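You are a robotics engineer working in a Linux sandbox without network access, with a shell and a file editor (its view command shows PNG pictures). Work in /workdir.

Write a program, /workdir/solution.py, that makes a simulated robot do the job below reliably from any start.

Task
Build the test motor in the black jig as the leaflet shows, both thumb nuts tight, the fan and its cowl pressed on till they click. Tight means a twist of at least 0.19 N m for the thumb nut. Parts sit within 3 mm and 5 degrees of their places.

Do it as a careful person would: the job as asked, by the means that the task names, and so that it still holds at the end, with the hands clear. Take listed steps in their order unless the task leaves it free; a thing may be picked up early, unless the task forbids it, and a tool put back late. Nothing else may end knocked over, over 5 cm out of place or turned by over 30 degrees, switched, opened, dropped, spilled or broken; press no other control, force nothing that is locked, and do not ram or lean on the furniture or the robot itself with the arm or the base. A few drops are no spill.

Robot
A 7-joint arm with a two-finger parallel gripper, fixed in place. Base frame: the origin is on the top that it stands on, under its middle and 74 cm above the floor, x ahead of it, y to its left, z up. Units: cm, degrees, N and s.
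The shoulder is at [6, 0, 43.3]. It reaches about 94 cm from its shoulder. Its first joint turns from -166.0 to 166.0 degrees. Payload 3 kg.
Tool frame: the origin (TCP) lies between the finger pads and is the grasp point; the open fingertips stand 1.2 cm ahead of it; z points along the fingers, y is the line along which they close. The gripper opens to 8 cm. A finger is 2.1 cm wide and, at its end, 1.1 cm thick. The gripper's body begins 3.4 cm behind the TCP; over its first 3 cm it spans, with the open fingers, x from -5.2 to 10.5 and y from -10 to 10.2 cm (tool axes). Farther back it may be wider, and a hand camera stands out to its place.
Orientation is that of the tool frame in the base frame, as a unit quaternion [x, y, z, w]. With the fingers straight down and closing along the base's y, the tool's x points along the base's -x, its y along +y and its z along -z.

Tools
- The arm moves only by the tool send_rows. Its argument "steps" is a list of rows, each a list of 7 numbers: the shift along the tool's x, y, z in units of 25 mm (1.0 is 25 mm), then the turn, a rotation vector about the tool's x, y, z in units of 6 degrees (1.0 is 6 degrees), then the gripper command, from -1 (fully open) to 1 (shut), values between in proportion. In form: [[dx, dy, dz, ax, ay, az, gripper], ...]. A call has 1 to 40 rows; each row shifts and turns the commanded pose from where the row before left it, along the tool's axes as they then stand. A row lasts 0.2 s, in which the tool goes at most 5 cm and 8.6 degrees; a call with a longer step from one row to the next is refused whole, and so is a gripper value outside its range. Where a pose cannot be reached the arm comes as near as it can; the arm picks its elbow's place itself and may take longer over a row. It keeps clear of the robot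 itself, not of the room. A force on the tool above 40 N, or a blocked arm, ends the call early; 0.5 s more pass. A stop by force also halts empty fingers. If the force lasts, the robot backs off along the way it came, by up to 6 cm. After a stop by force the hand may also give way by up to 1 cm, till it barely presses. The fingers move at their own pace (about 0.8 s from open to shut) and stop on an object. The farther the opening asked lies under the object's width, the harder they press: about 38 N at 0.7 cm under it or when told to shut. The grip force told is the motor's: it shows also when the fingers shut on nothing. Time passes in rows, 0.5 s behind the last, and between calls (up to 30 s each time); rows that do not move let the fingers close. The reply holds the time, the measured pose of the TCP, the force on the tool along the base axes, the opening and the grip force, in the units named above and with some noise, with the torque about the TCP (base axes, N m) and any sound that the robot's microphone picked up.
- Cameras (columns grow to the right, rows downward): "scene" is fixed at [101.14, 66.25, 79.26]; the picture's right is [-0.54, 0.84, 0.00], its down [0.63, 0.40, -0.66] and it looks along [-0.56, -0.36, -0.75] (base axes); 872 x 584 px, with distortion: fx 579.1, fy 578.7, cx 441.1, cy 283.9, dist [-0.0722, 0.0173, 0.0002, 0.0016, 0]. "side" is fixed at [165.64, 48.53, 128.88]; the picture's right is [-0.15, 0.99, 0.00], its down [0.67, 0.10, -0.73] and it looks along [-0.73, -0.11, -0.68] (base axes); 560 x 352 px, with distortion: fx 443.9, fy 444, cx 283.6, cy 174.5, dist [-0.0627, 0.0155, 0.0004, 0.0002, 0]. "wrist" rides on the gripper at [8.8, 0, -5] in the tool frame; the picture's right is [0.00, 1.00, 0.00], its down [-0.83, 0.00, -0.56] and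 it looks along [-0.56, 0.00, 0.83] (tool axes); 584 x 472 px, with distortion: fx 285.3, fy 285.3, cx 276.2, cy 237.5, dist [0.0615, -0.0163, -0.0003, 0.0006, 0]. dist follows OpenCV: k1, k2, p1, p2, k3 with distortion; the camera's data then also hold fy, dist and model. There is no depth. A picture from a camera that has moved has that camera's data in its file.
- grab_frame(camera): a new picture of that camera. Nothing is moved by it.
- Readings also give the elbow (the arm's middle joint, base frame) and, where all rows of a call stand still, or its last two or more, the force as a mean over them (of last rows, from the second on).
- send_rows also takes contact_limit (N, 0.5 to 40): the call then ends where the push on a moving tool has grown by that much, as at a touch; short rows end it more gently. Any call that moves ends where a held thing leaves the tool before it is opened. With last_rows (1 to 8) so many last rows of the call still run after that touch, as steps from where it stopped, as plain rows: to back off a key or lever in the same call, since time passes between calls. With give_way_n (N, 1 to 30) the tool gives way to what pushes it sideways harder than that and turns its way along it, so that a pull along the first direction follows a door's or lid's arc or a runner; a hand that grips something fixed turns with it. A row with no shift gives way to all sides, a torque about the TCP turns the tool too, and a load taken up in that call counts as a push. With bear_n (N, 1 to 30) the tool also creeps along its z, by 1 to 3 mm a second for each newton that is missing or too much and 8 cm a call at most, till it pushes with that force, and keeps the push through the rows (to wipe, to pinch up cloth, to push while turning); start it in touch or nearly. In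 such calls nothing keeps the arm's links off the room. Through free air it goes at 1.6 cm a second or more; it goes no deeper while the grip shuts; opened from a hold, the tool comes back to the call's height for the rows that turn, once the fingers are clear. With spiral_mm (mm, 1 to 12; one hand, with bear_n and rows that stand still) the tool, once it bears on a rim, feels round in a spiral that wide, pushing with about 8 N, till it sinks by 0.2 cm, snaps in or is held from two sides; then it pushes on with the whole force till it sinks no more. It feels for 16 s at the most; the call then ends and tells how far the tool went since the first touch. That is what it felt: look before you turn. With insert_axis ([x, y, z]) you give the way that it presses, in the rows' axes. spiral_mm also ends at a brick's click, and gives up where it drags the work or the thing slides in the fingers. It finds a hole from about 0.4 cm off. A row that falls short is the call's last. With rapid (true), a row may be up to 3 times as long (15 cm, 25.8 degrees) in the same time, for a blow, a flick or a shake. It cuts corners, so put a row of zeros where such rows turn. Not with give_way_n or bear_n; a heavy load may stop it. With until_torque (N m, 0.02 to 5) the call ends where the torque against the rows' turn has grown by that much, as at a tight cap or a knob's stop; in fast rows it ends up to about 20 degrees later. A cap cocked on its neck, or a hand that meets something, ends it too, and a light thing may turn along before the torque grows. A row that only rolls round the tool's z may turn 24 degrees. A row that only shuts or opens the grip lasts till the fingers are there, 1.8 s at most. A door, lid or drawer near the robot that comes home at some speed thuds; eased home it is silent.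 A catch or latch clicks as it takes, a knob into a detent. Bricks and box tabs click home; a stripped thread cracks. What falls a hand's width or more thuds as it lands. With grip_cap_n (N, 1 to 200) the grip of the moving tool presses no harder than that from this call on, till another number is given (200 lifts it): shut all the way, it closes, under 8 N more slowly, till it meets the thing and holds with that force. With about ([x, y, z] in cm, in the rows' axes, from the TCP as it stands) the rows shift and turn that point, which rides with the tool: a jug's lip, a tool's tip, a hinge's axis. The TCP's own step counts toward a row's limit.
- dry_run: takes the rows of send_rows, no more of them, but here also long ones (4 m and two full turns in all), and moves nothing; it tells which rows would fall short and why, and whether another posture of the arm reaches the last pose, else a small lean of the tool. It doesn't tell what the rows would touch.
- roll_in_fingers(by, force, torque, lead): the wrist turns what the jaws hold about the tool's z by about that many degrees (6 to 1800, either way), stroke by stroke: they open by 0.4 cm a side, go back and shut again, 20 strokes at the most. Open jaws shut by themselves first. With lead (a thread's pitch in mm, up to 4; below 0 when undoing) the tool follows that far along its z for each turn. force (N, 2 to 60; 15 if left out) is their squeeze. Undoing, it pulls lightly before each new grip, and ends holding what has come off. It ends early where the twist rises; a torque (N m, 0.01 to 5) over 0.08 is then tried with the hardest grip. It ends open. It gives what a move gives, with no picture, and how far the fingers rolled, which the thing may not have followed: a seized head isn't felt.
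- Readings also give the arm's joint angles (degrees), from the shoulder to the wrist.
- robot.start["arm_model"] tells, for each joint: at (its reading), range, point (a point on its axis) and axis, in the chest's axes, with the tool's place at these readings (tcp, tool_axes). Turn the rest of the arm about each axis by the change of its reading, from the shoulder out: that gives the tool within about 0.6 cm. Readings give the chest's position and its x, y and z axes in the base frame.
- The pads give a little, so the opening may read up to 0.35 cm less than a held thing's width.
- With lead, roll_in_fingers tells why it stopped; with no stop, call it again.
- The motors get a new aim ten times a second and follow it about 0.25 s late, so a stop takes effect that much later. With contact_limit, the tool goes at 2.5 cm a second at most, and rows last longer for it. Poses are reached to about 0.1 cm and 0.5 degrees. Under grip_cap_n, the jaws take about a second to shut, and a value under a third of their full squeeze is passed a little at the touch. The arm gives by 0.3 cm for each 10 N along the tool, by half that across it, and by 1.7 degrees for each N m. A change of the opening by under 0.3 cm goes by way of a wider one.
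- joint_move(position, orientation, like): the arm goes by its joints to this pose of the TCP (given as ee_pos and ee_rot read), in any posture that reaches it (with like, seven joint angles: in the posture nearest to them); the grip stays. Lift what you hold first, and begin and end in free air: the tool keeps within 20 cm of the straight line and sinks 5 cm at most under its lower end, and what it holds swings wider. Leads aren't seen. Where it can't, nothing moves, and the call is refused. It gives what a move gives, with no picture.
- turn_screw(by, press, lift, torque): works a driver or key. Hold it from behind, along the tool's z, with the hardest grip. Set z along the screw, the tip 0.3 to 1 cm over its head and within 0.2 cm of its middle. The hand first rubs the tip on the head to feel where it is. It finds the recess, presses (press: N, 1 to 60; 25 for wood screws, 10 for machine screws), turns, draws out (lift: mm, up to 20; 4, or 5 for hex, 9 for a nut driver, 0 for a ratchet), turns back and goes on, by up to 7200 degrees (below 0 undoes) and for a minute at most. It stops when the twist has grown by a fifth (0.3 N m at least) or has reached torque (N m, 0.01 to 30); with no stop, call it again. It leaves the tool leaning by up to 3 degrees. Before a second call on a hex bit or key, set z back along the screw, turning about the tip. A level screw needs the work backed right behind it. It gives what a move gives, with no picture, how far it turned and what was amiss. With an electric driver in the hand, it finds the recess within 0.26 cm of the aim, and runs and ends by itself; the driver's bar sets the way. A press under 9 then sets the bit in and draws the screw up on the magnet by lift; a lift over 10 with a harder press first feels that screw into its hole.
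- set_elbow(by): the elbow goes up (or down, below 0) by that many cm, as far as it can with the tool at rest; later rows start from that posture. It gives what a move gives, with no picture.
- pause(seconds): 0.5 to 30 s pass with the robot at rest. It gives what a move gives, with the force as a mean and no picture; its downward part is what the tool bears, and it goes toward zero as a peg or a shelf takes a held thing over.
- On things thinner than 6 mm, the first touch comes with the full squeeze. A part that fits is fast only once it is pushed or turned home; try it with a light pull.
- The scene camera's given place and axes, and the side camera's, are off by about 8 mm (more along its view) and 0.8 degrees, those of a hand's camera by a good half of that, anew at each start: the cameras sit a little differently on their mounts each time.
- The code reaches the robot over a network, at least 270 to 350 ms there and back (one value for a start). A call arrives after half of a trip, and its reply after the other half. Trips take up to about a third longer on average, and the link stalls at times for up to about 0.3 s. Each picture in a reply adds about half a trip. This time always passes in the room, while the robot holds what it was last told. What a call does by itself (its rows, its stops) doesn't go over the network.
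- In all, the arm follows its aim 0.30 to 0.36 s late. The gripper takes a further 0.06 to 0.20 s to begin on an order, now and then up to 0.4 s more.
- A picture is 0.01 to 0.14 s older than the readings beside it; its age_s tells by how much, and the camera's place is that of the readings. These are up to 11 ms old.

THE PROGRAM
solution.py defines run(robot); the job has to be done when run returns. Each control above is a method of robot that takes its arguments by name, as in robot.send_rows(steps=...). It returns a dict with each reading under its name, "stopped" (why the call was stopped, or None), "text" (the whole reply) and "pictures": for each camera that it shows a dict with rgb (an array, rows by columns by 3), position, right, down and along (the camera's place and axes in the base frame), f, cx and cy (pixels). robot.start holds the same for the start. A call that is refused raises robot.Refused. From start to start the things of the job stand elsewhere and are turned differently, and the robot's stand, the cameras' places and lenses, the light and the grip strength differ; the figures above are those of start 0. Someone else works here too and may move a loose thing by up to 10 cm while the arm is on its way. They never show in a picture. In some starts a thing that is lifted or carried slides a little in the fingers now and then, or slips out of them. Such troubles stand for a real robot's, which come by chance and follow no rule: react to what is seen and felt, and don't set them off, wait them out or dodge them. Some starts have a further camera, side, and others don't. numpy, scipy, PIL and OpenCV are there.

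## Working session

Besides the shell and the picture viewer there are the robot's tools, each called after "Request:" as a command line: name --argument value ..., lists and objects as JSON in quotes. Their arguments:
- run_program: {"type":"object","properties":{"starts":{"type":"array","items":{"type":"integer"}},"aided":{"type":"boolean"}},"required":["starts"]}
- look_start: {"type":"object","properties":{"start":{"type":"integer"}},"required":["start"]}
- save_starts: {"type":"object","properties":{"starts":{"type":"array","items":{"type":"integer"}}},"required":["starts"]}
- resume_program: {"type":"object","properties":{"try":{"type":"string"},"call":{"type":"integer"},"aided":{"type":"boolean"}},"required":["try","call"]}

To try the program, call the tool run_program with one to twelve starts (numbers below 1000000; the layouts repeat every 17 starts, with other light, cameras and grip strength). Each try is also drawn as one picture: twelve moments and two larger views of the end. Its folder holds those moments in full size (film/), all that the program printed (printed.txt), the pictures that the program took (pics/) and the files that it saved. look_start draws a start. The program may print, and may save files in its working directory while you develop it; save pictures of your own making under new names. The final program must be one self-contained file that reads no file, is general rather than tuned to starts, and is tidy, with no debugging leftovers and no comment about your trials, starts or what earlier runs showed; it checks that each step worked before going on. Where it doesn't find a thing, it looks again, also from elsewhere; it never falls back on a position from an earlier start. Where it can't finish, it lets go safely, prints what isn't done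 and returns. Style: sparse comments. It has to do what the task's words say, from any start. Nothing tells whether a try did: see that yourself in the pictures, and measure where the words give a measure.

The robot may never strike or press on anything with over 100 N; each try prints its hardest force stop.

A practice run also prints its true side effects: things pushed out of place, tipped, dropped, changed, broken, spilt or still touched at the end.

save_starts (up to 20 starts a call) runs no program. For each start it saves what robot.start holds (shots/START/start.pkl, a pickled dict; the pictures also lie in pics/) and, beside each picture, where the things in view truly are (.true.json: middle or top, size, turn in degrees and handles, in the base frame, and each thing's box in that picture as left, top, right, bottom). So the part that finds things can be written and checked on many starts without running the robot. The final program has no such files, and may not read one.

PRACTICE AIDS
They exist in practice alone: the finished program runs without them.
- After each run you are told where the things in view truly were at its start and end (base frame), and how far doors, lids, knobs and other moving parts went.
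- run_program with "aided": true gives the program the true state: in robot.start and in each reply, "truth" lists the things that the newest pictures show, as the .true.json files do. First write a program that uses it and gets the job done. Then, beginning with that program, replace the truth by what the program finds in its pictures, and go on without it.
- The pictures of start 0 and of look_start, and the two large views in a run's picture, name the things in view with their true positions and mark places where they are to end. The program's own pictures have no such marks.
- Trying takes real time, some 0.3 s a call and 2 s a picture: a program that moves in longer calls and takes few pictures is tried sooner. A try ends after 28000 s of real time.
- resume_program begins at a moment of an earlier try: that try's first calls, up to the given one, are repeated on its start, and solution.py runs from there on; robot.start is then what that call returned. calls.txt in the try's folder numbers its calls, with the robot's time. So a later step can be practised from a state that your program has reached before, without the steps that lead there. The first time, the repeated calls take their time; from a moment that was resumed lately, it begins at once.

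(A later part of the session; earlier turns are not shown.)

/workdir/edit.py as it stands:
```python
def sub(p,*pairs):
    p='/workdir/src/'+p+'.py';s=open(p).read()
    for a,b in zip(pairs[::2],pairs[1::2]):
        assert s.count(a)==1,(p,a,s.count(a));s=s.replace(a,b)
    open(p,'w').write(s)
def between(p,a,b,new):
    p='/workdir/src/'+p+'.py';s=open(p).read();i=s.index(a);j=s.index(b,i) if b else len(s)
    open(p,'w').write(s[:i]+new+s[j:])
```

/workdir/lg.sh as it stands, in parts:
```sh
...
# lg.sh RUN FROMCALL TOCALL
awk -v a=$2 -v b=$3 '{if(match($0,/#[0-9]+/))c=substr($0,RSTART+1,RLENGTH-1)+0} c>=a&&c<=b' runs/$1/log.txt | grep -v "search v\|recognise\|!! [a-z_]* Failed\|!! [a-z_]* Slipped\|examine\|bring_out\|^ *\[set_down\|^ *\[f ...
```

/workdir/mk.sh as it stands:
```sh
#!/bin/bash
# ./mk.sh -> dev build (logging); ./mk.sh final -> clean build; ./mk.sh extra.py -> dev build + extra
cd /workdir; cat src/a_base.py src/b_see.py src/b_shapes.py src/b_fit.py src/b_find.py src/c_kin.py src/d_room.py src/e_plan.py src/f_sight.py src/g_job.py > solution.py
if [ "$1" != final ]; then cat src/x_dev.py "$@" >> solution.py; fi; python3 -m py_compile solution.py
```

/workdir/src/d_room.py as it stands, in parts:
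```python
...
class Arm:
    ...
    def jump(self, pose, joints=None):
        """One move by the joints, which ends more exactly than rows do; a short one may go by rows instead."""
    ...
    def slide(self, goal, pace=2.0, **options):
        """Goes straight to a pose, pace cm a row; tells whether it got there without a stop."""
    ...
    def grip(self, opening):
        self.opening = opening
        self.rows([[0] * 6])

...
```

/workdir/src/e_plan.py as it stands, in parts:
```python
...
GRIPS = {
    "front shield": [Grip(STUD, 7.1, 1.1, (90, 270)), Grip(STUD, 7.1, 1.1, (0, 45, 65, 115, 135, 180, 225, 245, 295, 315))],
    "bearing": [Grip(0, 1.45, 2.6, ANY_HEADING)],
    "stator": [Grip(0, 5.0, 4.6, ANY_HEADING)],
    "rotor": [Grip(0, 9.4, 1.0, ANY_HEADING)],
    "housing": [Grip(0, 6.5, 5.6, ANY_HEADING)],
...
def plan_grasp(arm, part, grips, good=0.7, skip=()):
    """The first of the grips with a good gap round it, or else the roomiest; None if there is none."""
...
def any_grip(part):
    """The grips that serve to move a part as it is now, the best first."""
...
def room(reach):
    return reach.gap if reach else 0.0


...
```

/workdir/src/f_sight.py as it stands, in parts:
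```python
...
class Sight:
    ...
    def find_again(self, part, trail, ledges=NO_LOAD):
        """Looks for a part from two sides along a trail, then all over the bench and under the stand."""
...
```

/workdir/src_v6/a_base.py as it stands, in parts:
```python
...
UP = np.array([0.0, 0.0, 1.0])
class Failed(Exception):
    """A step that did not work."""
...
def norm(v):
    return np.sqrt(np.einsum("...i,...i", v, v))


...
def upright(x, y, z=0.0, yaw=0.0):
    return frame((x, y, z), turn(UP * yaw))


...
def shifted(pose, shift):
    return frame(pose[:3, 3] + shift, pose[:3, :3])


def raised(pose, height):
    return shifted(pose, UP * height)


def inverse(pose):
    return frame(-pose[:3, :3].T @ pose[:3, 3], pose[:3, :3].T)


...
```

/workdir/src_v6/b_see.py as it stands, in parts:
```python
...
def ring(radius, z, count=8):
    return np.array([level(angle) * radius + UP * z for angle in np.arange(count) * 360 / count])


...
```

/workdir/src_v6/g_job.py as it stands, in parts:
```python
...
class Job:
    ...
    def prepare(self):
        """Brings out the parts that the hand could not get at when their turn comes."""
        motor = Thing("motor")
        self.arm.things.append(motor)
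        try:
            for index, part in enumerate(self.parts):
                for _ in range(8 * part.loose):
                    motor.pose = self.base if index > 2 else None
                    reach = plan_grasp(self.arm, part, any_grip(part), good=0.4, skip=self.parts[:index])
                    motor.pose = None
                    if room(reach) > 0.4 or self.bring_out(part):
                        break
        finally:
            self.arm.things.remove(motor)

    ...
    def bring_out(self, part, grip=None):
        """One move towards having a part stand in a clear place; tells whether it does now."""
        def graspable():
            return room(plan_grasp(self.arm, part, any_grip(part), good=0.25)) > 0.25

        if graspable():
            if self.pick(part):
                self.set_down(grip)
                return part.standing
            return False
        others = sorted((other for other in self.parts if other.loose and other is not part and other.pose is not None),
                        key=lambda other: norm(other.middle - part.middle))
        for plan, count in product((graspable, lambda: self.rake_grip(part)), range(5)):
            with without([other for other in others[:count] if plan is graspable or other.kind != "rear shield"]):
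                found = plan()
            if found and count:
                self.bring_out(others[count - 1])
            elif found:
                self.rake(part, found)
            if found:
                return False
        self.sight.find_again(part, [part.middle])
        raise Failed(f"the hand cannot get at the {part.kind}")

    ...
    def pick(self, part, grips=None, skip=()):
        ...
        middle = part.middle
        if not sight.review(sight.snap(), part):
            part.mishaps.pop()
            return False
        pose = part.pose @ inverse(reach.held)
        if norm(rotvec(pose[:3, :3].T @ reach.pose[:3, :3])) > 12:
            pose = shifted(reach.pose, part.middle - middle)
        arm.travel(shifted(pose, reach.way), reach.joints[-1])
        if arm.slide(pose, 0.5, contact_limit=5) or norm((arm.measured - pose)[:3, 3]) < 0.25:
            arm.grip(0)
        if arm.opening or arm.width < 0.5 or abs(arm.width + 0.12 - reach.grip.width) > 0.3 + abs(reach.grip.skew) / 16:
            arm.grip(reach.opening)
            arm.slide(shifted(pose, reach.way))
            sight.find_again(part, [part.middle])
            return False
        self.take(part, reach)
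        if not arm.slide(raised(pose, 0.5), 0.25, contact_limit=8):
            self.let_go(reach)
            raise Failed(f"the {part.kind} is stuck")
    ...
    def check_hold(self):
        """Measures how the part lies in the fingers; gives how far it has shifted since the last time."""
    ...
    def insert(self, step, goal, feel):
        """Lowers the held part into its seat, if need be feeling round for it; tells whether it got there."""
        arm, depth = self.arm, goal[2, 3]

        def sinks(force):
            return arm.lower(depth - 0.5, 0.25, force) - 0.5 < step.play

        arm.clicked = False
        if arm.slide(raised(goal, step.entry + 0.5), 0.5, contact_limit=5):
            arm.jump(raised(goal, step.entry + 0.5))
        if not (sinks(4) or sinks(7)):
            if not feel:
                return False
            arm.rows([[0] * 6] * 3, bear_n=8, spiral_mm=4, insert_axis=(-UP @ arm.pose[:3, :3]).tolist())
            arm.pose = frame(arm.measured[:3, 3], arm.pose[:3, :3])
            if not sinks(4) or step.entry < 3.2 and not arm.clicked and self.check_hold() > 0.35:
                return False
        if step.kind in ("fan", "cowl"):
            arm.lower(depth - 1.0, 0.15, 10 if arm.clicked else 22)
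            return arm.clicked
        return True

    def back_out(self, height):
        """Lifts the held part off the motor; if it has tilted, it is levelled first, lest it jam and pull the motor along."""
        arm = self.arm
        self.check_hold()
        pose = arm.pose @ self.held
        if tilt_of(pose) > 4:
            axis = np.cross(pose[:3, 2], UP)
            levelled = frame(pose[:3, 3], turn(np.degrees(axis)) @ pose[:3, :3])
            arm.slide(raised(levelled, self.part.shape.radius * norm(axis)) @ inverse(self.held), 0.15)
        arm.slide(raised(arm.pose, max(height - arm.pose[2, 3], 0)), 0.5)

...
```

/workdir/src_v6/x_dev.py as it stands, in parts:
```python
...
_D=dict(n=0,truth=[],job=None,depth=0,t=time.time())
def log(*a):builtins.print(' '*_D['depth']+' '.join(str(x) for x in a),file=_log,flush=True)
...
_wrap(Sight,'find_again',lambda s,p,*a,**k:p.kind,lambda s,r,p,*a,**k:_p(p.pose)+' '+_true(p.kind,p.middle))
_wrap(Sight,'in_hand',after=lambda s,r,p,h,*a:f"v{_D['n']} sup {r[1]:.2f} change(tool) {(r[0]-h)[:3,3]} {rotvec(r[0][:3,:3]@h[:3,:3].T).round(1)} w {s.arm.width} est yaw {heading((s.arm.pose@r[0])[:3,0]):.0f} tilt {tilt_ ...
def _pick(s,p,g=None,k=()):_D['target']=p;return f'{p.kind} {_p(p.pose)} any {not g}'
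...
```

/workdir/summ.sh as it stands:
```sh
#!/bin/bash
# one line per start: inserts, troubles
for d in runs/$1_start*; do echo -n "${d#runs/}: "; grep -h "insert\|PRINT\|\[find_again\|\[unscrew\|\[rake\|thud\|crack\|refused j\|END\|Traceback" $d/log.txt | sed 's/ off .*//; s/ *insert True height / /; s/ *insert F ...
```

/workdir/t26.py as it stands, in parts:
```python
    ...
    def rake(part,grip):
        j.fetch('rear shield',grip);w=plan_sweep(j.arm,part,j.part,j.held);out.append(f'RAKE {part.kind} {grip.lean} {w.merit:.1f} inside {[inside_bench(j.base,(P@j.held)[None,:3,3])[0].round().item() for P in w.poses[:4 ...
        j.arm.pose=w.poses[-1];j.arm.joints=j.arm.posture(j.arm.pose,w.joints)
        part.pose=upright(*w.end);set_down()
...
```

```bash
cd /workdir; awk '/\[mount\].*rear shield/{f=1} f' runs/036_start133/log.txt | sed 's/change(tool)//; s/  */ /g; s/foot \[[^]]*\]//; s/stopped in row/row/' | grep -v "recognise\|search v" | cut -c1-250 | head -28; for s in 124 126 127 129 130 131; do awk '/\[mount\].*rear shield/{f=1} /\[inspect|\[fetch/{f=0} f' runs/036_start$s/log.txt | grep "insert\|in_hand\|send_rows" | sed 's/change(tool)//; s/  */ /g; s/foot.*//; s/est yaw.*true-est/ te/; s/stopped in row/row/; s/ w [0-9.]*//' | cut -c1-125 | head -9; echo; done
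```

```text
[mount] #306 rear shield 932s real
 in_hand v85 sup 0.50 [0.04 0. 0.06] [-0. -0. 0.1] w 5.66 est yaw -0 tilt 0 true-est [ 0.05 0.04 -0.06]  tilt 0 yaw 180.0
 #314 671s send_rows 4 [50.13 26. 13.81] F [-0.6 -0.4 1.6] w 5.66 row 8: 
 #315 672s send_rows 7 [50.05 26. 13.65] F [-0.5 0.2 -1.8] w 5.66 row 3: 
 insert False height 2.09 off [-0.07 -0.06]
 in_hand v86 sup 0.53 [ 0. -0. 0.] [ 0. 0. -0.] w 5.66 est yaw -0 tilt 0 true-est [ 0.02 -0.06 0.01]  tilt 0 yaw 180.0
 in_hand v87 sup 0.53 [-0. -0. -0.] [ 0. -0. -0.] w 5.66 est yaw -0 tilt 0 true-est [ 0.02 -0.06 -0.02]  tilt 0 yaw 180.0
 #323 688s send_rows 4 [50.05 26.1 13.37] F [-0.3 -0.4 -1.3] w 5.66 row 9: 
 #324 691s send_rows 7 [50.03 26.03 12.3 ] F [-0.9 0.3 1. ] w 5.66 row 7: 
 #325 696s send_rows 8 4 [49.83 25.89 11.17] F [1.9 0.4 0.8] w 5.66 row 3: it sank and bears again, or is held from two sides the tool went since the first touch: [-0.19, -0.06, -1.07]
 in_hand v88 sup 0.53 [-0.16 0. -0.25] [-0.1 -0.4 0.1] w 5.66 est yaw -0 tilt 0 true-est [-0.05 0.11 0.25]  tilt 0 yaw 180.0
 insert True height -0.39 off [-0.28 -0.16]
[inspect] #329 rear shield 1005s real
 v89 fit sup 0.74 [0. 0. 0.] tilt 0.0 -
 v90 fit sup 0.84 [0. 0. 0.] tilt 0.0 -
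 v91 fit sup 0.79 [0. 0. 0.] tilt 0.0 -
 v89 fit sup 0.58 [-0.1 -0.06 -0.07] tilt 0.4 true-est [-0.08 0.01 0.07]  tilt 0 yaw 180.0
[fetch] #336 nut 1012s real
 [pick] #336 nut [47.89 13.88 0. ] yaw 0.0 tilt 0.0 any False
 take (0, 2.7, 2.5) (0, 0, 0, 1.5) gap 2.30
 pick True w 2.42 lean 0
[mount] #346 nut 1022s real
 in_hand v94 sup 0.52 [-0.03 0. -0.04] [ 0. -0. 0.] w 2.42 est yaw 10 tilt 0 true-est [-0.01 0.02 -0.05]  tilt 1 yaw 6.0
 #354 743s send_rows 4 [45.56 26.1 15.1 ] F [ 0.5 -0.7 -0.5] w 2.42 row 4: 
 #355 745s send_rows 7 [45.6 26.16 15.14] F [ 0.5 -0.2 -1. ] w 2.42 row 4: 
 insert False height 1.28 off [0.14 0.09]
 in_hand v95 sup 0.74 [ 0.17 -0. -0.05] [ 0.1 4.3 -0. ] w 2.42 est yaw 10 tilt 4 true-est [ 0.07 0.03 -0.21]  tilt 3 yaw 6.0
 in_hand v96 sup 0.76 [-0. 0. 0.] [-0. 0. -0.] w 2.42 est yaw 10 tilt 4 true-est [-0.03 -0.07 -0.05]  tilt 4 yaw 6.0
 in_hand v79 sup 0.46 [ 0.04 -0. 0.07] [0. 0. 0.2]  te [0.01 0.03 0.05] 
 #310 701s send_rows 4 [38.25 32.47 11.56] F [-1. 0.4 0.2] row 16: 
 insert True height -0.01 off [ 0.1 -0.06]

 in_hand v71 sup 0.40 [-0.02 0. -0.03] [ 0. -0. 0.1]  te [-0.02 -0.01 -0.05] 
 #261 583s send_rows 4 [49.96 -3.92 11.36] F [-0.3 -0.5 0.4] row 16: 
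 insert True height -0.11 off [-0.03 0.07]

 in_hand v77 sup 0.53 [-0.01 -0. -0.02] [0. 0. 0.]  te [-0.04 0.04 -0.04] 
 #298 651s send_rows 4 [50.05 6.01 11.49] F [ 0.3 -0.7 0.5] row 16: 
 insert True height 0.01 off [ 0.03 -0.05]

 in_hand v68 sup 0.43 [-0.02 0. -0.04] [-0. -0. 0.1]  te [ 0.02 -0.07 -0.06] 
 #269 577s send_rows 4 [ 30.99 -39.53 11.98] F [ 0.5 0.2 -0.8] row 14: 
 #270 578s send_rows 7 [ 31.04 -39.65 11.52] F [0.6 0.5 0.4] row 5: 
 insert True height 0.06 off [-0.02 -0.05]

 in_hand v79 sup 0.52 [-0.03 0. -0.05] [-0. -0. -0.1]  te [-0.05 0.05 0.03] 
 #301 682s send_rows 4 [ 39.61 -16.97 12.35] F [0.2 0.5 0.5] row 12: 
 #302 684s send_rows 7 [ 39.56 -17.01 12.42] F [ 0.2 -0.1 -0.7] row 3: 
 insert False height 0.97 off [-0.04 -0.11]
 in_hand v80 sup 0.56 [-0. 0. -0.] [-0. -0. -0.1]  te [-0.03 0.02 0.03] 
 in_hand v81 sup 0.56 [-0. -0. -0.] [-0. -0. 0.]  te [-0.03 0.02 -0.02] 
 #310 701s send_rows 4 [ 39.7 -17. 12.34] F [0.4 0.8 0.8] row 12: 
 #311 702s send_rows 7 [ 39.7 -17. 12.34] F [ 0.7 -0.1 0.4] row 3: 
 #312 706s send_rows 8 4 [ 39.67 -16.86 11.42] F [-0.3 0.1 -0.3] row 3: it sank and bears again, or is held from two sides th

 in_hand v91 sup 0.44 [ 0.04 -0. 0.06] [-0. 0. 0.2]  te [-0.12 0.02 0.04] 
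 #356 803s send_rows 4 [49.94 25.92 12.44] F [1.1 0.1 1. ] row 13: 
 #357 804s send_rows 7 [49.95 25.92 12.39] F [ 1.2 1.1 -1.1] row 3: 
 insert False height 0.83 off [-0.05 -0.06]
 in_hand v92 sup 0.48 [-0. 0. -0.] [-0. 0. 0.1]  te [-0.06 0.02 0.07] 
 in_hand v93 sup 0.44 [ 0. -0. 0.] [-0. 0. -0.1]  te [-0.06 -0.08 0.08] 
 #365 820s send_rows 4 [50.01 26.05 13.58] F [-0.3 -0.8 -0.8] row 8: 
 #366 824s send_rows 7 [50.05 25.97 11.5 ] F [ 0.1 -0.3 1. ] row 11: 
 insert True height -0.07 off [ 0.05 -0.01]
```

```bash
cd /workdir; python3 - <<'E'
from edit import *
sub('g_job','''        if not (sinks(4) or sinks(7)):
''','''        if step.kind == "rear shield" and not self.onto_studs(goal):
            return False
        if not (sinks(4) or sinks(7)):
''','''    def back_out(self, height):''','''    def onto_studs(self, goal):
        """Starts the rear shield on both studs, but not so far that it jams if one ear misses and tilts it."""
        arm = self.arm
        for shift in (0 * UP, *ring(0.12, 0, 6)):
            arm.jump(raised(shifted(goal, shift), 2.75))
            if arm.slide(raised(arm.pose, -1.0), 0.15, contact_limit=5):
                return self.check_hold() < 0.2
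            arm.slide(raised(arm.pose, 0.6), 0.3)
        return False

    def back_out(self, height):''',
'''        """Brings out the parts that the hand could not get at when their turn comes."""
''','''        """Brings out the parts that the motor would bar and, before the rear shield goes on, all that may need it as a rake."""
''',
'''                    reach = plan_grasp(self.arm, part, any_grip(part), good=0.4, skip=self.parts[:index])
                    motor.pose = None
                    if room(reach) > 0.4 or self.bring_out(part):
''','''                    grips = GRIPS[part.kind][:1] if self.motor and part.standing else any_grip(part)
                    reach = plan_grasp(self.arm, part, grips, good=0.4, skip=self.parts[:index])
                    motor.pose = None
                    if room(reach) > 0.4 or self.bring_out(part):
''','''        self.sight.find_again(part, [part.middle])
        raise Failed(f"the hand cannot''','''        part.mishaps.clear()
        self.sight.find_again(part, [part.middle])
        raise Failed(f"the hand cannot''',
'''        if arm.slide(pose, 0.5, contact_limit=5) or norm((arm.measured - pose)[:3, 3]) < 0.25:
            arm.grip(0)
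''','''        arrived, short = arm.slide(pose, 0.5, contact_limit=5), (inverse(arm.pose) @ pose)[:3, 3]
        if arrived or norm(short) < (0.7 if "out of reach" in arm.stopped else 0.25):
            reach.held, pose = shifted(reach.held, short * (1, 0, 1)), arm.pose
            arm.grip(0)
''')
E
cat t26.py | head -50
```

```text
from t40 import *
if __name__=='__main__':
  for s in map(int,sys.argv[1:]):
    j=setup(s,0);t0=time.time();out=[]
    def pick(part,grips=None):
        r=plan_grasp(j.arm,part,grips or any_grip(part));out.append(f'pick {part.kind} {r.grip[5:]} {r.gap:.1f}')
        j.take(part,r);j.arm.pose=r.above;j.arm.joints=r.joints[-1];j.arm.width=r.grip.width;return True
    def set_down(g=None):
        r=j.plan_set_down(g or GRIPS[j.part.kind][0]);n=len(j.arm.route(raised(r.pose,2),j.arm.posture(raised(r.pose,2)),[]));j.part.pose=r.pose@j.held;j.arm.load=NO_LOAD;out.append(f'down {j.part.pose[:2,3].round()} {r.gap:.1f} legs {n}');j.part=None
    def rake(part,grip):
        j.fetch('rear shield',grip);w=plan_sweep(j.arm,part,j.part,j.held);out.append(f'RAKE {part.kind} {grip.lean} {w.merit:.1f} inside {[inside_bench(j.base,(P@j.held)[None,:3,3])[0].round().item() for P in w.poses[:4]]} legs {len(j.arm.route(w.poses[0],w.joints,[]))}')
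        j.arm.pose=w.poses[-1];j.arm.joints=j.arm.posture(j.arm.pose,w.joints)
        part.pose=upright(*w.end);set_down()
    j.pick,j.set_down,j.rake=pick,set_down,rake
    try:
        for step,p in zip(STEPS,j.parts):
            if step.kind in('front shield','rear shield'):j.prepare();out.append('/')
            j.fetch(step.kind,GRIPS[step.kind][0]._replace(lean=step.lean));out.pop();p=j.part;p.pose=j.base@upright(step.x,0,step.z);p.loose=False;j.motor.append(p);j.part=None;j.arm.load=NO_LOAD
    except Failed as e:out.append(f'FAILED {e}')
    print(s,len(out),' | '.join(o for o in out if o[0].isupper()),'%.0fs'%(time.time()-t0),flush=True)
```

```bash
cd /workdir; export OMP_NUM_THREADS=1 OPENBLAS_NUM_THREADS=1; sed -i 's/def pick(part,grips=None):/def pick(part,grips=None,skip=()):/; s/print(s,len(out),.*/print(s,len(out),"|".join(o[:28] for o in out if o[0] in "RFp\/"),"%.0fs"%(time.time()-t0),flush=True)/' t26.py; (python3 t26.py 0 1 2 3 4 5 6 7 > o1.txt 2>&1 & python3 t26.py 8 9 10 11 12 13 14 16 > o2.txt 2>&1; wait); sed 's/pick //g; s/, 0, 0, 1.5//g' o1.txt o2.txt | cut -c1-330
```

```text
0 13 rear shield (-15, 0, 0,|rear shield (-52, 0, 0,|RAKE bearing -52 12.1 inside|bearing (-15|/|bearing (0) |bearing (-42|/ 65s
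1 10 /|stator (-15)|housing (-15|nut (-30) 2.|fan (-58) 1.|/ 24s
2 10 /|rear shield (-15, 0, 0,|nut (0) 1.1|nut (-15) 1.|fan (15) 0.8|/ 24s
3 6 /|nut (-30) 3.|nut (15) 0.8|/ 19s
4 6 /|rotor (-15) |fan (-42) 1.|/ 18s
5 17 nut (0) 2.5|nut (-42) 0.|rear shield (0, 0, 0, 1|rear shield (-52, 0, 0,|RAKE fan -52 11.5 inside [-6|/|rear shield (0, 0, 0, 1|fan (-30) 1.|cowl (-15) 1|/ 100s
6 8 /|stator (-15)|bearing (15)|cowl (-15) 2|/ 26s
7 8 bearing (15)|/|nut (-58) 0.|nut (-15) 2.|/ 15s
8 13 rear shield (0, 0, 0, 1|rear shield (0, 0, 0, 1|rear shield (-52, 0, 0,|RAKE nut -52 12.1 inside [-0|/|nut (-42) 0.|nut (-15) 3.|/ 47s
9 8 /|housing (-30|rear shield (0, 0, 0, 1|nut (-15) 1.|/ 16s
10 6 /|bearing (15)|fan (-15) 3.|/ 30s
11 13 cowl (-15) 1|rear shield (-15, 0, 0,|rear shield (-52, 0, 0,|RAKE fan -52 12.4 inside [11|/|stator (-15)|fan (15) 1.3|/ 60s
12 11 rear shield (0, 0, 0, 1|rear shield (-52, 0, 0,|RAKE fan -52 12.8 inside [22|/|bearing (-15|fan (15) 1.0|/ 29s
13 6 /|stator (-15)|rear shield (-15, 0, 0,|/ 11s
14 9 rear shield (-52, 0, 0,|RAKE fan -52 13.0 inside [13|/|stator (-15)|fan (-30) 1.|/ 24s
16 4 /|rear shield (-42, 0, 0,|/ 9s
```

```bash
cd /workdir; cat > e7.py <<'E'

_here=os.getcwd()
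if _here.endswith(('start140','start145','start149')):
    _ins=Job.insert
    def _bad(self,step,goal,feel):
        if step.kind=='rear shield' and _D.get('jammed',0)<2:
            _D['jammed']=_D.get('jammed',0)+1;seat=goal@self.held;e=4.6*(-1)**_D['jammed']
            goal=seat@upright(e,0,0,2.2)@upright(-e,0)@inverse(self.held);log('PROVOKED')
        return _ins(self,step,goal,feel)
    Job.insert=_bad
E
./mk.sh e7.py; rm -rf src_v6; cp -r src src_v6
```

```text
(no output)
```

Request:
run_program --starts '[136,137,138,139,140,143,145,149,160]' --aided true

```text
start 136: the program ran to its end; ended at 2057 s after 792 calls; force stops 0; side effects: none; picture: runs/037_start136/film.png
truly, at the start (base frame, cm): front end shield middle [32.0, 41.6, 4.7], turned 47.0 degrees; ball bearing middle [14.6, 2.9, 0.6], turned 13.0 degrees; wound stator middle [20.8, 33.5, 2.5], turned 15.0 degrees; motor rotor middle [44.8, 18.9, 5.7], turned 28.0 degrees; ball bearing middle [28.1, 24.1, 0.6], turned -167.0 degrees; housing ring middle [20.3, 22.2, 3.1], turned -136.0 degrees; rear end shield middle [67.2, 55.5, 0.8], turned -130.0 degrees; thumb nut middle [28.0, 52.3, 1.5], turned 26.0 degrees; thumb nut middle [51.7, 35.9, 1.5], turned 139.0 degrees; cooling fan middle [54.5, 44.1, 1.0], turned 175.0 degrees; fan cowl middle [48.1, 60.8, 1.5], turned 16.0 degrees; leaflet middle [-0.8, 43.8, 13.3], turned 47.0 degrees
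truly, at the end (base frame, cm): front end shield middle [39.6, 31.1, 7.7], turned 45.0 degrees; ball bearing middle [39.6, 31.1, 9.8], turned 82.0 degrees; wound stator middle [39.6, 31.1, 6.5], turned -49.0 degrees; motor rotor middle [39.6, 31.1, 7.3], turned 44.0 degrees; ball bearing middle [39.6, 31.1, 4.4], turned -31.0 degrees; housing ring middle [39.6, 31.2, 7.1], turned -69.0 degrees; rear end shield middle [39.6, 31.1, 10.7], turned -135.0 degrees; thumb nut middle [42.9, 34.3, 12.7], turned -73.0 degrees; thumb nut middle [36.3, 27.9, 12.7], turned 0.0 degrees; cooling fan middle [39.6, 31.1, 12.6], turned 170.0 degrees; fan cowl middle [39.6, 31.1, 12.7], turned 2.0 degrees; leaflet middle [-0.8, 43.8, 13.3], turned 47.0 degrees

start 137: the program ran to its end; ended at 1236 s after 469 calls; force stops 0; side effects: none; picture: runs/037_start137/film.png
truly, at the start (base frame, cm): front end shield middle [44.8, 24.9, 4.7], turned 11.0 degrees; ball bearing middle [77.1, 9.7, 0.6], turned 117.0 degrees; wound stator middle [83.5, 28.5, 2.5], turned -19.0 degrees; motor rotor middle [33.3, 7.4, 5.7], turned -26.0 degrees; ball bearing middle [66.2, 28.1, 0.6], turned 92.0 degrees; housing ring middle [86.1, 12.8, 3.1], turned 167.0 degrees; rear end shield middle [62.3, 5.6, 0.8], turned 12.0 degrees; thumb nut middle [23.0, 6.8, 1.5], turned 12.0 degrees; thumb nut middle [34.4, 13.5, 1.5], turned 173.0 degrees; cooling fan middle [17.0, 0.6, 1.0], turned -121.0 degrees; fan cowl middle [29.5, 26.4, 1.5], turned -95.0 degrees; leaflet middle [67.3, -16.5, 13.3], turned 170.0 degrees
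truly, at the end (base frame, cm): front end shield middle [50.0, 16.0, 7.7], turned 0.0 degrees; ball bearing middle [50.0, 16.0, 9.8], turned 157.0 degrees; wound stator middle [50.0, 15.9, 6.5], turned 171.0 degrees; motor rotor middle [50.0, 15.9, 7.3], turned -27.0 degrees; ball bearing middle [50.0, 16.0, 4.4], turned 90.0 degrees; housing ring middle [50.0, 16.0, 7.1], turned 97.0 degrees; rear end shield middle [50.0, 16.0, 10.7], turned 0.0 degrees; thumb nut middle [45.4, 16.0, 12.7], turned -13.0 degrees; thumb nut middle [54.6, 15.9, 12.7], turned 119.0 degrees; cooling fan middle [50.0, 15.9, 12.6], turned -51.0 degrees; fan cowl middle [50.0, 16.0, 12.7], turned -145.0 degrees; leaflet middle [67.3, -16.5, 13.3], turned 170.0 degrees

start 138: the program ran to its end; ended at 1318 s after 488 calls; force stops 0; side effects: none; picture: runs/037_start138/film.png
truly, at the start (base frame, cm): front end shield middle [76.4, -19.5, 4.7], turned -11.0 degrees; ball bearing middle [57.4, -17.3, 0.6], turned 138.0 degrees; wound stator middle [61.6, 5.9, 2.5], turned -162.0 degrees; motor rotor middle [42.6, -13.5, 5.7], turned 51.0 degrees; ball bearing middle [34.4, 2.1, 0.6], turned -163.0 degrees; housing ring middle [84.2, -5.4, 3.1], turned -174.0 degrees; rear end shield middle [13.5, -22.8, 0.8], turned -169.0 degrees; thumb nut middle [56.0, -11.2, 1.5], turned -93.0 degrees; thumb nut middle [29.2, 1.1, 1.5], turned 122.0 degrees; cooling fan middle [23.5, 7.2, 1.0], turned 152.0 degrees; fan cowl middle [32.3, -6.8, 1.5], turned 11.0 degrees
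truly, at the end (base frame, cm): front end shield middle [50.1, -4.0, 7.7], turned 0.0 degrees; ball bearing middle [50.0, -3.9, 4.4], turned -121.0 degrees; wound stator middle [50.1, -3.9, 6.5], turned 129.0 degrees; motor rotor middle [50.1, -4.0, 7.3], turned 74.0 degrees; ball bearing middle [50.0, -3.9, 9.8], turned -150.0 degrees; housing ring middle [50.0, -3.9, 7.1], turned 138.0 degrees; rear end shield middle [50.0, -3.9, 10.7], turned 180.0 degrees; thumb nut middle [54.7, -4.0, 12.7], turned 99.0 degrees; thumb nut middle [45.5, -3.9, 12.7], turned 71.0 degrees; cooling fan middle [50.1, -4.0, 12.6], turned -17.0 degrees; fan cowl middle [50.0, -3.9, 12.7], turned 21.0 degrees

start 139: the program ran to its end; ended at 1218 s after 393 calls; force stops 0; side effects: none; picture: runs/037_start139/film.png
truly, at the start (base frame, cm): front end shield middle [28.5, -2.7, 4.7], turned -79.0 degrees; ball bearing middle [37.5, -10.5, 0.6], turned 139.0 degrees; wound stator middle [41.9, -4.5, 2.5], turned 180.0 degrees; motor rotor middle [59.6, -11.1, 5.7], turned 75.0 degrees; ball bearing middle [59.6, 25.4, 0.6], turned -4.0 degrees; housing ring middle [45.3, 18.2, 3.1], turned -171.0 degrees; rear end shield middle [74.7, 24.5, 0.8], turned -178.0 degrees; thumb nut middle [90.1, 2.5, 1.5], turned -109.0 degrees; thumb nut middle [50.6, -3.5, 1.5], turned 158.0 degrees; cooling fan middle [72.3, 13.7, 1.0], turned 147.0 degrees; fan cowl middle [69.7, 5.4, 1.5], turned 1.0 degrees; leaflet middle [30.5, 34.4, 13.3], turned 3.0 degrees; magnifying glass middle [76.0, 40.0, 0.9], turned -15.0 degrees
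truly, at the end (base frame, cm): front end shield middle [50.1, 4.0, 7.7], turned -1.0 degrees; ball bearing middle [50.1, 4.0, 4.4], turned -71.0 degrees; wound stator middle [50.1, 4.0, 6.5], turned 140.0 degrees; motor rotor middle [50.1, 4.0, 7.3], turned 95.0 degrees; ball bearing middle [50.1, 4.0, 9.8], turned -83.0 degrees; housing ring middle [50.1, 4.0, 7.1], turned 169.0 degrees; rear end shield middle [50.1, 4.0, 10.7], turned 179.0 degrees; thumb nut middle [54.7, 3.9, 12.7], turned 49.0 degrees; thumb nut middle [45.5, 4.0, 12.7], turned -124.0 degrees; cooling fan middle [50.1, 4.0, 12.6], turned 147.0 degrees; fan cowl middle [50.1, 4.0, 12.7], turned -9.0 degrees; leaflet middle [30.5, 34.4, 13.3], turned 3.0 degrees; magnifying glass middle [76.0, 40.0, 0.9], turned -15.0 degrees

start 140: the program ran to its end; ended at 1243 s after 427 calls; force stops 0; side effects: none; picture: runs/037_start140/film.png
truly, at the start (base frame, cm): front end shield middle [49.8, 16.0, 4.7], turned -25.0 degrees; ball bearing middle [27.2, 33.1, 0.6], turned 134.0 degrees; wound stator middle [36.5, 43.6, 2.5], turned -175.0 degrees; motor rotor middle [21.0, -15.9, 5.7], turned -41.0 degrees; ball bearing middle [44.8, 32.5, 0.6], turned 153.0 degrees; housing ring middle [47.4, 47.0, 3.1], turned 57.0 degrees; rear end shield middle [30.5, -7.3, 0.8], turned -158.0 degrees; thumb nut middle [32.9, 13.3, 1.5], turned -3.0 degrees; thumb nut middle [39.8, 20.5, 1.5], turned 173.0 degrees; cooling fan middle [17.4, 9.2, 1.0], turned 137.0 degrees; fan cowl middle [39.2, 10.1, 1.5], turned -52.0 degrees; leaflet middle [65.7, 4.8, 13.3], turned -138.0 degrees; magnifying glass middle [38.2, -18.4, 0.9], turned -150.0 degrees
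truly, at the end (base frame, cm): front end shield middle [31.1, 25.4, 7.7], turned 45.0 degrees; ball bearing middle [31.0, 25.4, 9.8], turned -69.0 degrees; wound stator middle [31.1, 25.5, 6.5], turned 132.0 degrees; motor rotor middle [31.0, 25.4, 7.3], turned 107.0 degrees; ball bearing middle [31.1, 25.4, 4.4], turned -61.0 degrees; housing ring middle [31.0, 25.5, 7.1], turned 64.0 degrees; rear end shield middle [31.0, 25.4, 10.7], turned -135.0 degrees; thumb nut middle [27.8, 22.2, 12.7], turned -103.0 degrees; thumb nut middle [34.3, 28.7, 12.7], turned 76.0 degrees; cooling fan middle [31.0, 25.4, 12.6], turned -175.0 degrees; fan cowl middle [31.0, 25.4, 12.7], turned -27.0 degrees; leaflet middle [65.7, 4.8, 13.3], turned -138.0 degrees; magnifying glass middle [38.2, -18.4, 0.9], turned -150.0 degrees

start 143: the program ran to its end; ended at 1360 s after 493 calls; force stops 0; side effects: none; picture: runs/037_start143/film.png
truly, at the start (base frame, cm): front end shield middle [78.5, 9.8, 4.7], turned 151.0 degrees; ball bearing middle [85.2, -3.5, 0.6], turned 4.0 degrees; wound stator middle [76.9, -3.8, 2.5], turned -29.0 degrees; motor rotor middle [62.1, -10.1, 5.7], turned 164.0 degrees; ball bearing middle [62.7, -19.6, 0.6], turned -174.0 degrees; housing ring middle [67.0, -26.3, 3.1], turned -94.0 degrees; rear end shield middle [32.3, -5.9, 0.8], turned 19.0 degrees; thumb nut middle [15.3, 3.9, 1.5], turned -5.0 degrees; thumb nut middle [28.0, 8.3, 1.5], turned -68.0 degrees; cooling fan middle [34.1, 5.8, 1.0], turned -84.0 degrees; fan cowl middle [27.9, -24.5, 1.5], turned 19.0 degrees; magnifying glass middle [24.0, -40.0, 0.9], turned 165.0 degrees; leaflet middle [62.7, -42.2, 13.3], turned -178.0 degrees
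truly, at the end (base frame, cm): front end shield middle [50.0, -4.0, 7.7], turned 179.0 degrees; ball bearing middle [50.0, -4.0, 9.8], turned -126.0 degrees; wound stator middle [50.0, -4.0, 6.5], turned -68.0 degrees; motor rotor middle [50.0, -4.0, 7.3], turned -176.0 degrees; ball bearing middle [50.0, -4.0, 4.4], turned 74.0 degrees; housing ring middle [50.1, -4.0, 7.1], turned 6.0 degrees; rear end shield middle [50.0, -4.0, 10.7], turned 0.0 degrees; thumb nut middle [54.6, -4.0, 12.7], turned -96.0 degrees; thumb nut middle [45.4, -4.0, 12.7], turned -92.0 degrees; cooling fan middle [50.0, -4.0, 12.6], turned -104.0 degrees; fan cowl middle [50.0, -4.0, 12.7], turned 58.0 degrees; magnifying glass middle [24.0, -40.0, 0.9], turned 165.0 degrees; leaflet middle [62.7, -42.2, 13.3], turned -178.0 degrees

start 145: the program ran to its end; ended at 1266 s after 461 calls; force stops 0; side effects: none; picture: runs/037_start145/film.png
truly, at the start (base frame, cm): front end shield middle [78.9, -10.2, 4.7], turned 92.0 degrees; ball bearing middle [88.4, 1.5, 0.6], turned 45.0 degrees; wound stator middle [64.7, -8.9, 2.5], turned 151.0 degrees; motor rotor middle [66.3, -18.1, 5.7], turned -164.0 degrees; ball bearing middle [37.7, -6.7, 0.6], turned -99.0 degrees; housing ring middle [89.5, -12.9, 3.1], turned -18.0 degrees; rear end shield middle [53.5, -16.6, 0.8], turned -11.0 degrees; thumb nut middle [20.7, -17.9, 1.5], turned 159.0 degrees; thumb nut middle [56.7, 3.9, 1.5], turned 120.0 degrees; cooling fan middle [41.6, -14.2, 1.0], turned 179.0 degrees; fan cowl middle [44.5, 5.8, 1.5], turned 4.0 degrees; magnifying glass middle [24.0, -40.0, 0.9], turned 165.0 degrees
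truly, at the end (base frame, cm): front end shield middle [50.0, -4.0, 7.7], turned 179.0 degrees; ball bearing middle [50.0, -4.0, 4.4], turned -47.0 degrees; wound stator middle [50.0, -4.0, 6.5], turned -159.0 degrees; motor rotor middle [50.0, -4.0, 7.3], turned -154.0 degrees; ball bearing middle [50.0, -4.0, 9.8], turned -124.0 degrees; housing ring middle [50.0, -4.0, 7.1], turned -129.0 degrees; rear end shield middle [50.0, -4.0, 10.7], turned -1.0 degrees; thumb nut middle [45.4, -4.0, 12.7], turned 175.0 degrees; thumb nut middle [54.6, -4.0, 12.7], turned -135.0 degrees; cooling fan middle [50.0, -4.0, 12.6], turned -171.0 degrees; fan cowl middle [50.0, -4.0, 12.7], turned 134.0 degrees; magnifying glass middle [24.0, -40.0, 0.9], turned 165.0 degrees

start 149: the program ran to its end; ended at 1253 s after 422 calls; force stops 0; side effects: none; picture: runs/037_start149/film.png
truly, at the start (base frame, cm): front end shield middle [50.5, 24.6, 4.7], turned 24.0 degrees; ball bearing middle [46.8, 44.5, 0.6], turned 26.0 degrees; wound stator middle [59.2, 63.0, 2.5], turned 116.0 degrees; motor rotor middle [46.1, 10.2, 5.7], turned -42.0 degrees; ball bearing middle [54.8, 41.2, 0.6], turned 0.0 degrees; housing ring middle [64.2, 44.5, 3.1], turned 96.0 degrees; rear end shield middle [25.1, 7.8, 0.8], turned 76.0 degrees; thumb nut middle [31.7, -3.8, 1.5], turned -169.0 degrees; thumb nut middle [34.8, 17.3, 1.5], turned 86.0 degrees; cooling fan middle [20.0, 26.5, 1.0], turned -3.0 degrees; fan cowl middle [40.2, 0.3, 1.5], turned -154.0 degrees
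truly, at the end (base frame, cm): front end shield middle [38.2, 32.6, 7.7], turned 44.0 degrees; ball bearing middle [38.2, 32.5, 4.4], turned 24.0 degrees; wound stator middle [38.2, 32.6, 6.5], turned -37.0 degrees; motor rotor middle [38.2, 32.5, 7.3], turned -6.0 degrees; ball bearing middle [38.2, 32.5, 9.8], turned 37.0 degrees; housing ring middle [38.2, 32.5, 7.1], turned 100.0 degrees; rear end shield middle [38.2, 32.5, 10.7], turned 44.0 degrees; thumb nut middle [34.9, 29.3, 12.7], turned -179.0 degrees; thumb nut middle [41.5, 35.8, 12.7], turned 18.0 degrees; cooling fan middle [38.2, 32.5, 12.6], turned -118.0 degrees; fan cowl middle [38.2, 32.5, 12.7], turned -119.0 degrees

start 160: the program ran to its end; ended at 3505 s after 1189 calls; force stops 0; side effects: none; picture: runs/037_start160/film.png
truly, at the start (base frame, cm): front end shield middle [78.5, 9.8, 4.7], turned 151.0 degrees; ball bearing middle [85.2, -3.5, 0.6], turned 4.0 degrees; wound stator middle [76.9, -3.8, 2.5], turned -29.0 degrees; motor rotor middle [62.1, -10.1, 5.7], turned 164.0 degrees; ball bearing middle [62.7, -19.6, 0.6], turned -174.0 degrees; housing ring middle [67.0, -26.3, 3.1], turned -94.0 degrees; rear end shield middle [32.3, -5.9, 0.8], turned 19.0 degrees; thumb nut middle [15.3, 3.9, 1.5], turned -5.0 degrees; thumb nut middle [28.0, 8.3, 1.5], turned -68.0 degrees; cooling fan middle [34.1, 5.8, 1.0], turned -84.0 degrees; fan cowl middle [27.9, -24.5, 1.5], turned 19.0 degrees
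truly, at the end (base frame, cm): front end shield middle [50.0, -4.0, 7.7], turned 179.0 degrees; ball bearing middle [50.0, -4.0, 9.8], turned -107.0 degrees; wound stator middle [50.0, -4.0, 6.5], turned -70.0 degrees; motor rotor middle [50.1, -4.0, 7.3], turned -176.0 degrees; ball bearing middle [50.0, -4.0, 4.4], turned -48.0 degrees; housing ring middle [50.0, -4.0, 7.1], turned 15.0 degrees; rear end shield middle [50.0, -4.0, 10.7], turned -1.0 degrees; thumb nut middle [54.6, -4.0, 12.7], turned -100.0 degrees; thumb nut middle [45.4, -4.0, 12.7], turned -101.0 degrees; cooling fan middle [50.1, -4.0, 12.6], turned -104.0 degrees; fan cowl middle [50.0, -4.0, 12.7], turned 59.0 degrees
```

```bash
cd /workdir; ./summ.sh 037 1500
```

```text
037_start136:  [rake] #36 bearing; ?87 bearing; 0.09; ?154 bearing; ?169 bearing; ?203 bearing; ?218 bearing; ?251 bearing; the bearing could not be taken.; ?266 bearing; ?299 bearing; ?314 bearing; ?347 bearing; ?362 bearing; the bearing could not be taken.; ?397 bearing; ?411 bearing; ?444 bearing; ?459 bearing; ?492 bearing; 0.15; -0.04; 0.06; 0.03; 0.03; -0.05; 0.53; 0.53; 0.06; 0.07;END 792 calls;

037_start137:  -0.03; 0.36; -0.16; 0.03; -0.02; -0.11;R;R; 0.00; 0.56; F1.02; the nut slid in the fingers.; ?377 nut; 0.67; F1.22; 0.07; -0.01;END 467 calls;

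037_start138:  0.07; 0.35; -0.01; -0.09; -0.08; the part slipped out of the fingers.;?184 housing; -0.01; 0.01; 0.60; ?365 nut; ?397 nut; 0.47; F1.23; -0.02; 0.07;END 488 calls;

037_start139:  -0.22; 0.23; -0.05; 0.05; 0.06; 0.00; -0.09; 0.60; 0.57; 0.02; 0.02;END 393 calls;

037_start140:  -0.13; 0.37; -0.10; 0.07; 0.05; 0.09; F1.74; F1.67; 0.10; 0.59; the part slipped out of the fingers.;?343 nut; 0.66; -0.05; 0.03;END 427 calls;

037_start143:  -0.00; 0.41; 0.15; 0.11;thud; the part slipped out of the fingers.;?190 bearing; 0.02; -0.01;R; the part slipped out of the fingers.;?284 nut;thud; the part slipped out of the fingers.;?303 nut; 0.12; 0.64; 0.55; F1.34; 0.12; 0.00;END 492 calls;

037_start145:  -0.03; 0.35; 0.12; -0.03; ?158 bearing; -0.04; -0.01; F1.97; F1.82; -0.05; ?337 nut; 0.54; F1.19; 0.65; -0.00; 0.07;END 461 calls;

037_start149:  0.11; ?73 bearing; 0.32; 0.01; ?150 nut; -0.03; -0.10; 0.01; F1.79; F1.72; 0.00; 0.62; 0.48; 0.08; -0.03;END 422 calls;

037_start160:  [rake] #37 nut; ?96 nut; -0.08;thud; the part slipped out of the fingers.;?148 bearing; ?158 bearing; the hand cannot get at the bearing.; ?172 bearing; ?187 stator; ?206 bearing; ?249 bearing; ?267 bearing; ?284 bearing; ?303 bearing; ?323 bearing; ?342 bearing; the bearing could not be taken.; ?359 bearing; ?374 bearing; ?391 bearing; ?408 bearing; ?422 bearing; ?436 bearing; ?455 bearing; ?470 bearing; ?486 bearing; ?503 bearing; the bearing could not be taken.; ?518 bearing; ?538 bearing; ?556 bearing; ?574 bearing; ?592 bearing; ?612 bearing; ?629 bearing; ?644 bearing; ?659 bearing; ?674 bearing; the bearing could not be taken.; ?688 bearing; ?702 bearing; ?719 bearing; ?735 bearing; ?798 bearing; ?831 bearing; 0.38; 0.03; 0.08; -0.13; 0.07; F0.94; -0.03; 0.64; 0.42; 0.06; -0.08;END 1189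 calls;
```

```bash
cd /workdir; awk '{if(match($0,/#[0-9]+/))c=substr($0,RSTART+1,RLENGTH-1)+0} c>=80&&c<=260' runs/037_start136/log.txt | grep -v "search v\|\[bring_out\|\[set_down\|fit sup\|\[inspect\|\[find_ag" | sed 's/change(tool)//; s/ [0-9]*s real//; s/  */ /g; s/foot \[[^]]*\]//; s/stopped in row/row/' | cut -c1-175 | head -75
```

```text
 #85 241s send_rows 3 [31.13 9.55 1.93] F [ 0.5 -0.5 1.2] w 2.38 row 16: 
 find_again [19.96 12.24 0. ] yaw 0.0 tilt 0.0 true-est [ 0.04 0.06 -0.02]  tilt 0 yaw 15.0
[fetch] #93 front shield 
 [pick] #93 front shield [31.9 41.62 0. ] yaw 46.8 tilt 0.0 any False
 recognise v31 front shield merit 0.52 moved [ 0.09 -0.04] true-est [0.01 0.01 0. ]  tilt 0 yaw 47.0
 recognise v32 front shield merit 0.37 moved [-0.01 0.09] true-est [ 0.02 -0.07 0. ]  tilt 0 yaw 47.0
 take (4.6, 7.1, 1.1) (0, 0, 0, 1.5) gap 3.00
 pick True w 1.05 lean 0
[mount] #103 front shield 
 in_hand v33 sup 0.54 [-0.01 0. -0. ] [ 0. 0. -0.1] w 1.05 est yaw 45 tilt 0 true-est [-0.01 -0.02 -0. ]  tilt 0 yaw 45.0
 #110 301s send_rows 4 [36.31 27.83 10.19] F [ 0.1 0.7 -1.3] w 1.05 row 7: 
 insert True height 0.09 off [-0.05 -0.03]
[fetch] #123 bearing 
 [pick] #123 bearing [28.04 24.06 0. ] yaw 0.0 tilt 0.0 any True
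 recognise v39 bearing merit 0.70 moved [ 0.04 -0.01] true-est [0.02 0.06 0. ]  tilt 0 yaw -167.0
 recognise v40 bearing merit 0.50 moved [0.05 0.02] true-est [-0.03 0.03 0. ]  tilt 0 yaw -167.0
 take (0, 1.45, 2.6) (-15, 0, 0, 1.5) gap 0.88
 pick True w 2.43 lean 15
 in_hand v41 sup 0.55 [-0.01 0. -0.01] [ 0. -0. 0.] w 2.43 est yaw 0 tilt 0 true-est [-0.03 -0.07 -0.01]  tilt 0 yaw -167.0
 plan_set_down [48.1 42.43 0. ] yaw 35.0 tilt 0.0 lean 15 gap 1.65
 in_hand v42 sup 0.54 [0. 0. 0.01] [-0. 0. -0.] w 2.43 est yaw 35 tilt 0 true-est [0. 0.07 0.01]  tilt 0 yaw -132.0
 #143 379s send_rows 3 [48.14 42.45 1.63] F [0.1 0.5 0.5] w 2.43 row 16: 
 [pick] #145 bearing [48.1 42.43 0. ] yaw 35.0 tilt 0.0 any False
 recognise v43 bearing merit 0.71 moved [0.02 0.04] true-est [-0.02 -0.07 0. ]  tilt 0 yaw -132.0
 recognise v43 nut merit 0.12 moved [-0.05 -0.02] true-est [0.01 0.03 0.01]  tilt 0 yaw 139.0
 recognise v44 bearing merit 0.45 moved [-0.03 0.02] true-est [ 0.01 -0.09 0. ]  tilt 0 yaw -132.0
 #152 394s send_rows 5 [47.95 42.81 2.63] F [ 1.2 -0.2 -0.6] w 4.15 row 5: 
 find_again [48.23 42.47 0. ] yaw 0.0 tilt 0.0 true-est [-0.13 -0.07 -0.02]  tilt 0 yaw -132.0
 pick False w 4.15 lean 15
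 [pick] #160 bearing [48.23 42.47 0. ] yaw 0.0 tilt 0.0 any False
 recognise v47 bearing merit 0.67 moved [-0.15 -0.01] true-est [ 0.02 -0.06 0. ]  tilt 0 yaw -132.0
 recognise v48 bearing merit 0.46 moved [0.01 0.07] true-est [ 0.01 -0.13 0. ]  tilt 0 yaw -132.0
 #167 421s send_rows 5 [47.9 42.82 2.37] F [-0.8 -0.4 0.4] w 4.15 row 5: 
 find_again [48. 42.4 0. ] yaw 0.0 tilt 0.0 true-est [ 0.1 0. -0.02]  tilt 0 yaw -132.0
 pick False w 4.15 lean 15
 [pick] #174 bearing [48. 42.4 0. ] yaw 0.0 tilt 0.0 any True
 recognise v51 bearing merit 0.70 moved [0.14 0.06] true-est [-0.04 -0.06 0. ]  tilt 0 yaw -132.0
 recognise v52 bearing merit 0.57 moved [ 0. -0.03] true-est [-0.04 -0.03 0. ]  tilt 0 yaw -132.0
 take (0, 1.45, 2.6) (0, 0, 0, 1.5) gap 1.45
 pick True w 2.44 lean 0
 in_hand v53 sup 0.82 [-0.02 0. -0.03] [0. 0. 0.] w 2.44 est yaw 30 tilt 0 true-est [-0.06 -0.04 -0.03]  tilt 0 yaw -132.0
 plan_set_down [48.1 42.43 0. ] yaw -115.0 tilt 0.0 lean 0 gap 1.56
 in_hand v54 sup 0.68 [ 0. -0. 0.] [ 0. -0. 0.] w 2.44 est yaw -115 tilt 0 true-est [-0. 0.07 0. ]  tilt 0 yaw 82.0
 #191 482s send_rows 3 [47.96 42.49 1.38] F [0. 0.6 1.1] w 2.44 row 16: 
 [pick] #193 bearing [48.1 42.43 0. ] yaw -115.0 tilt 0.0 any False
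 recognise v55 bearing merit 0.70 moved [ 0.03 -0.04] true-est [-0.03 0.11 -0. ]  tilt 0 yaw 82.0
 recognise v56 bearing merit 0.46 moved [-0.1 0.12] true-est [ 0.07 -0.01 -0. ]  tilt 0 yaw 82.0
 #201 502s send_rows 5 [47.87 42.84 2.59] F [ 0.3 -0.3 0.5] w 4.13 row 5: 
 find_again [48.06 42.38 0. ] yaw 0.0 tilt 0.0 true-est [ 0.04 0.12 -0.02]  tilt 0 yaw 82.0
 pick False w 4.13 lean 15
 [pick] #209 bearing [48.06 42.38 0. ] yaw 0.0 tilt 0.0 any False
 recognise v59 bearing merit 0.71 moved [0.07 0.11] true-est [-0.02 0.01 0. ]  tilt 0 yaw 82.0
 recognise v60 bearing merit 0.44 moved [-0.1 0. ] true-est [0.08 0. 0. ]  tilt 0 yaw 82.0
 #216 530s send_rows 5 [47.71 42.71 2.35] F [ 0.5 0.2 -0.3] w 4.13 row 5: 
 find_again [48.09 42.47 0. ] yaw 0.0 tilt 0.0 true-est [ 0.01 0.03 -0.02]  tilt 0 yaw 82.0
 pick False w 4.13 lean 15
 [pick] #224 bearing [48.09 42.47 0. ] yaw 0.0 tilt 0.0 any True
 recognise v63 bearing merit 0.69 moved [0.09 0.01] true-est [-0.07 0.02 0. ]  tilt 0 yaw 82.0
 recognise v64 bearing merit 0.55 moved [-0.01 0.01] true-est [-0.07 0.01 0. ]  tilt 0 yaw 82.0
 take (0, 1.45, 2.6) (0, 0, 0, 1.5) gap 1.45
 pick True w 2.48 lean 0
 in_hand v65 sup 0.71 [-0. 0. -0.01] [0. 0. 0.] w 2.48 est yaw 30 tilt 0 true-est [-0.17 -0.09 -0.01]  tilt 0 yaw 82.0
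 plan_set_down [48.1 42.43 0. ] yaw 35.0 tilt 0.0 lean 0 gap 1.45
 in_hand v66 sup 0.84 [-0. -0. -0.] [ 0. -0. -0.] w 2.48 est yaw 35 tilt 0 true-est [-0.1 -0.03 -0. ]  tilt 0 yaw 87.0
 #239 580s send_rows 3 [47.99 42.43 1.42] F [-0.6 0. 0.9] w 2.48 row 16: 
 [pick] #241 bearing [48.1 42.43 0. ] yaw 35.0 tilt 0.0 any False
 recognise v67 bearing merit 0.71 moved [-0.13 -0.07] true-est [0.03 0.04 0. ]  tilt 0 yaw 87.0
 recognise v68 bearing merit 0.47 moved [-0.03 0.08] true-est [ 0.06 -0.04 0. ]  tilt 0 yaw 87.0
 #249 596s send_rows 5 [47.81 42.63 2.62] F [ 0.5 -1.6 0.8] w 4.08 row 6: 
 find_again [47.92 42.33 0. ] yaw 0.0 tilt 0.0 true-est [ 0.08 0.07 -0.02]  tilt 0 yaw 87.0
 pick False w 4.08 lean 15
 !! fetch Failed the bearing could not be taken
PRINT Trying again: the bearing could not be taken.
[fetch] #257 bearing 
 [pick] #257 bearing [47.92 42.33 0. ] yaw 0.0 tilt 0.0 any False
```

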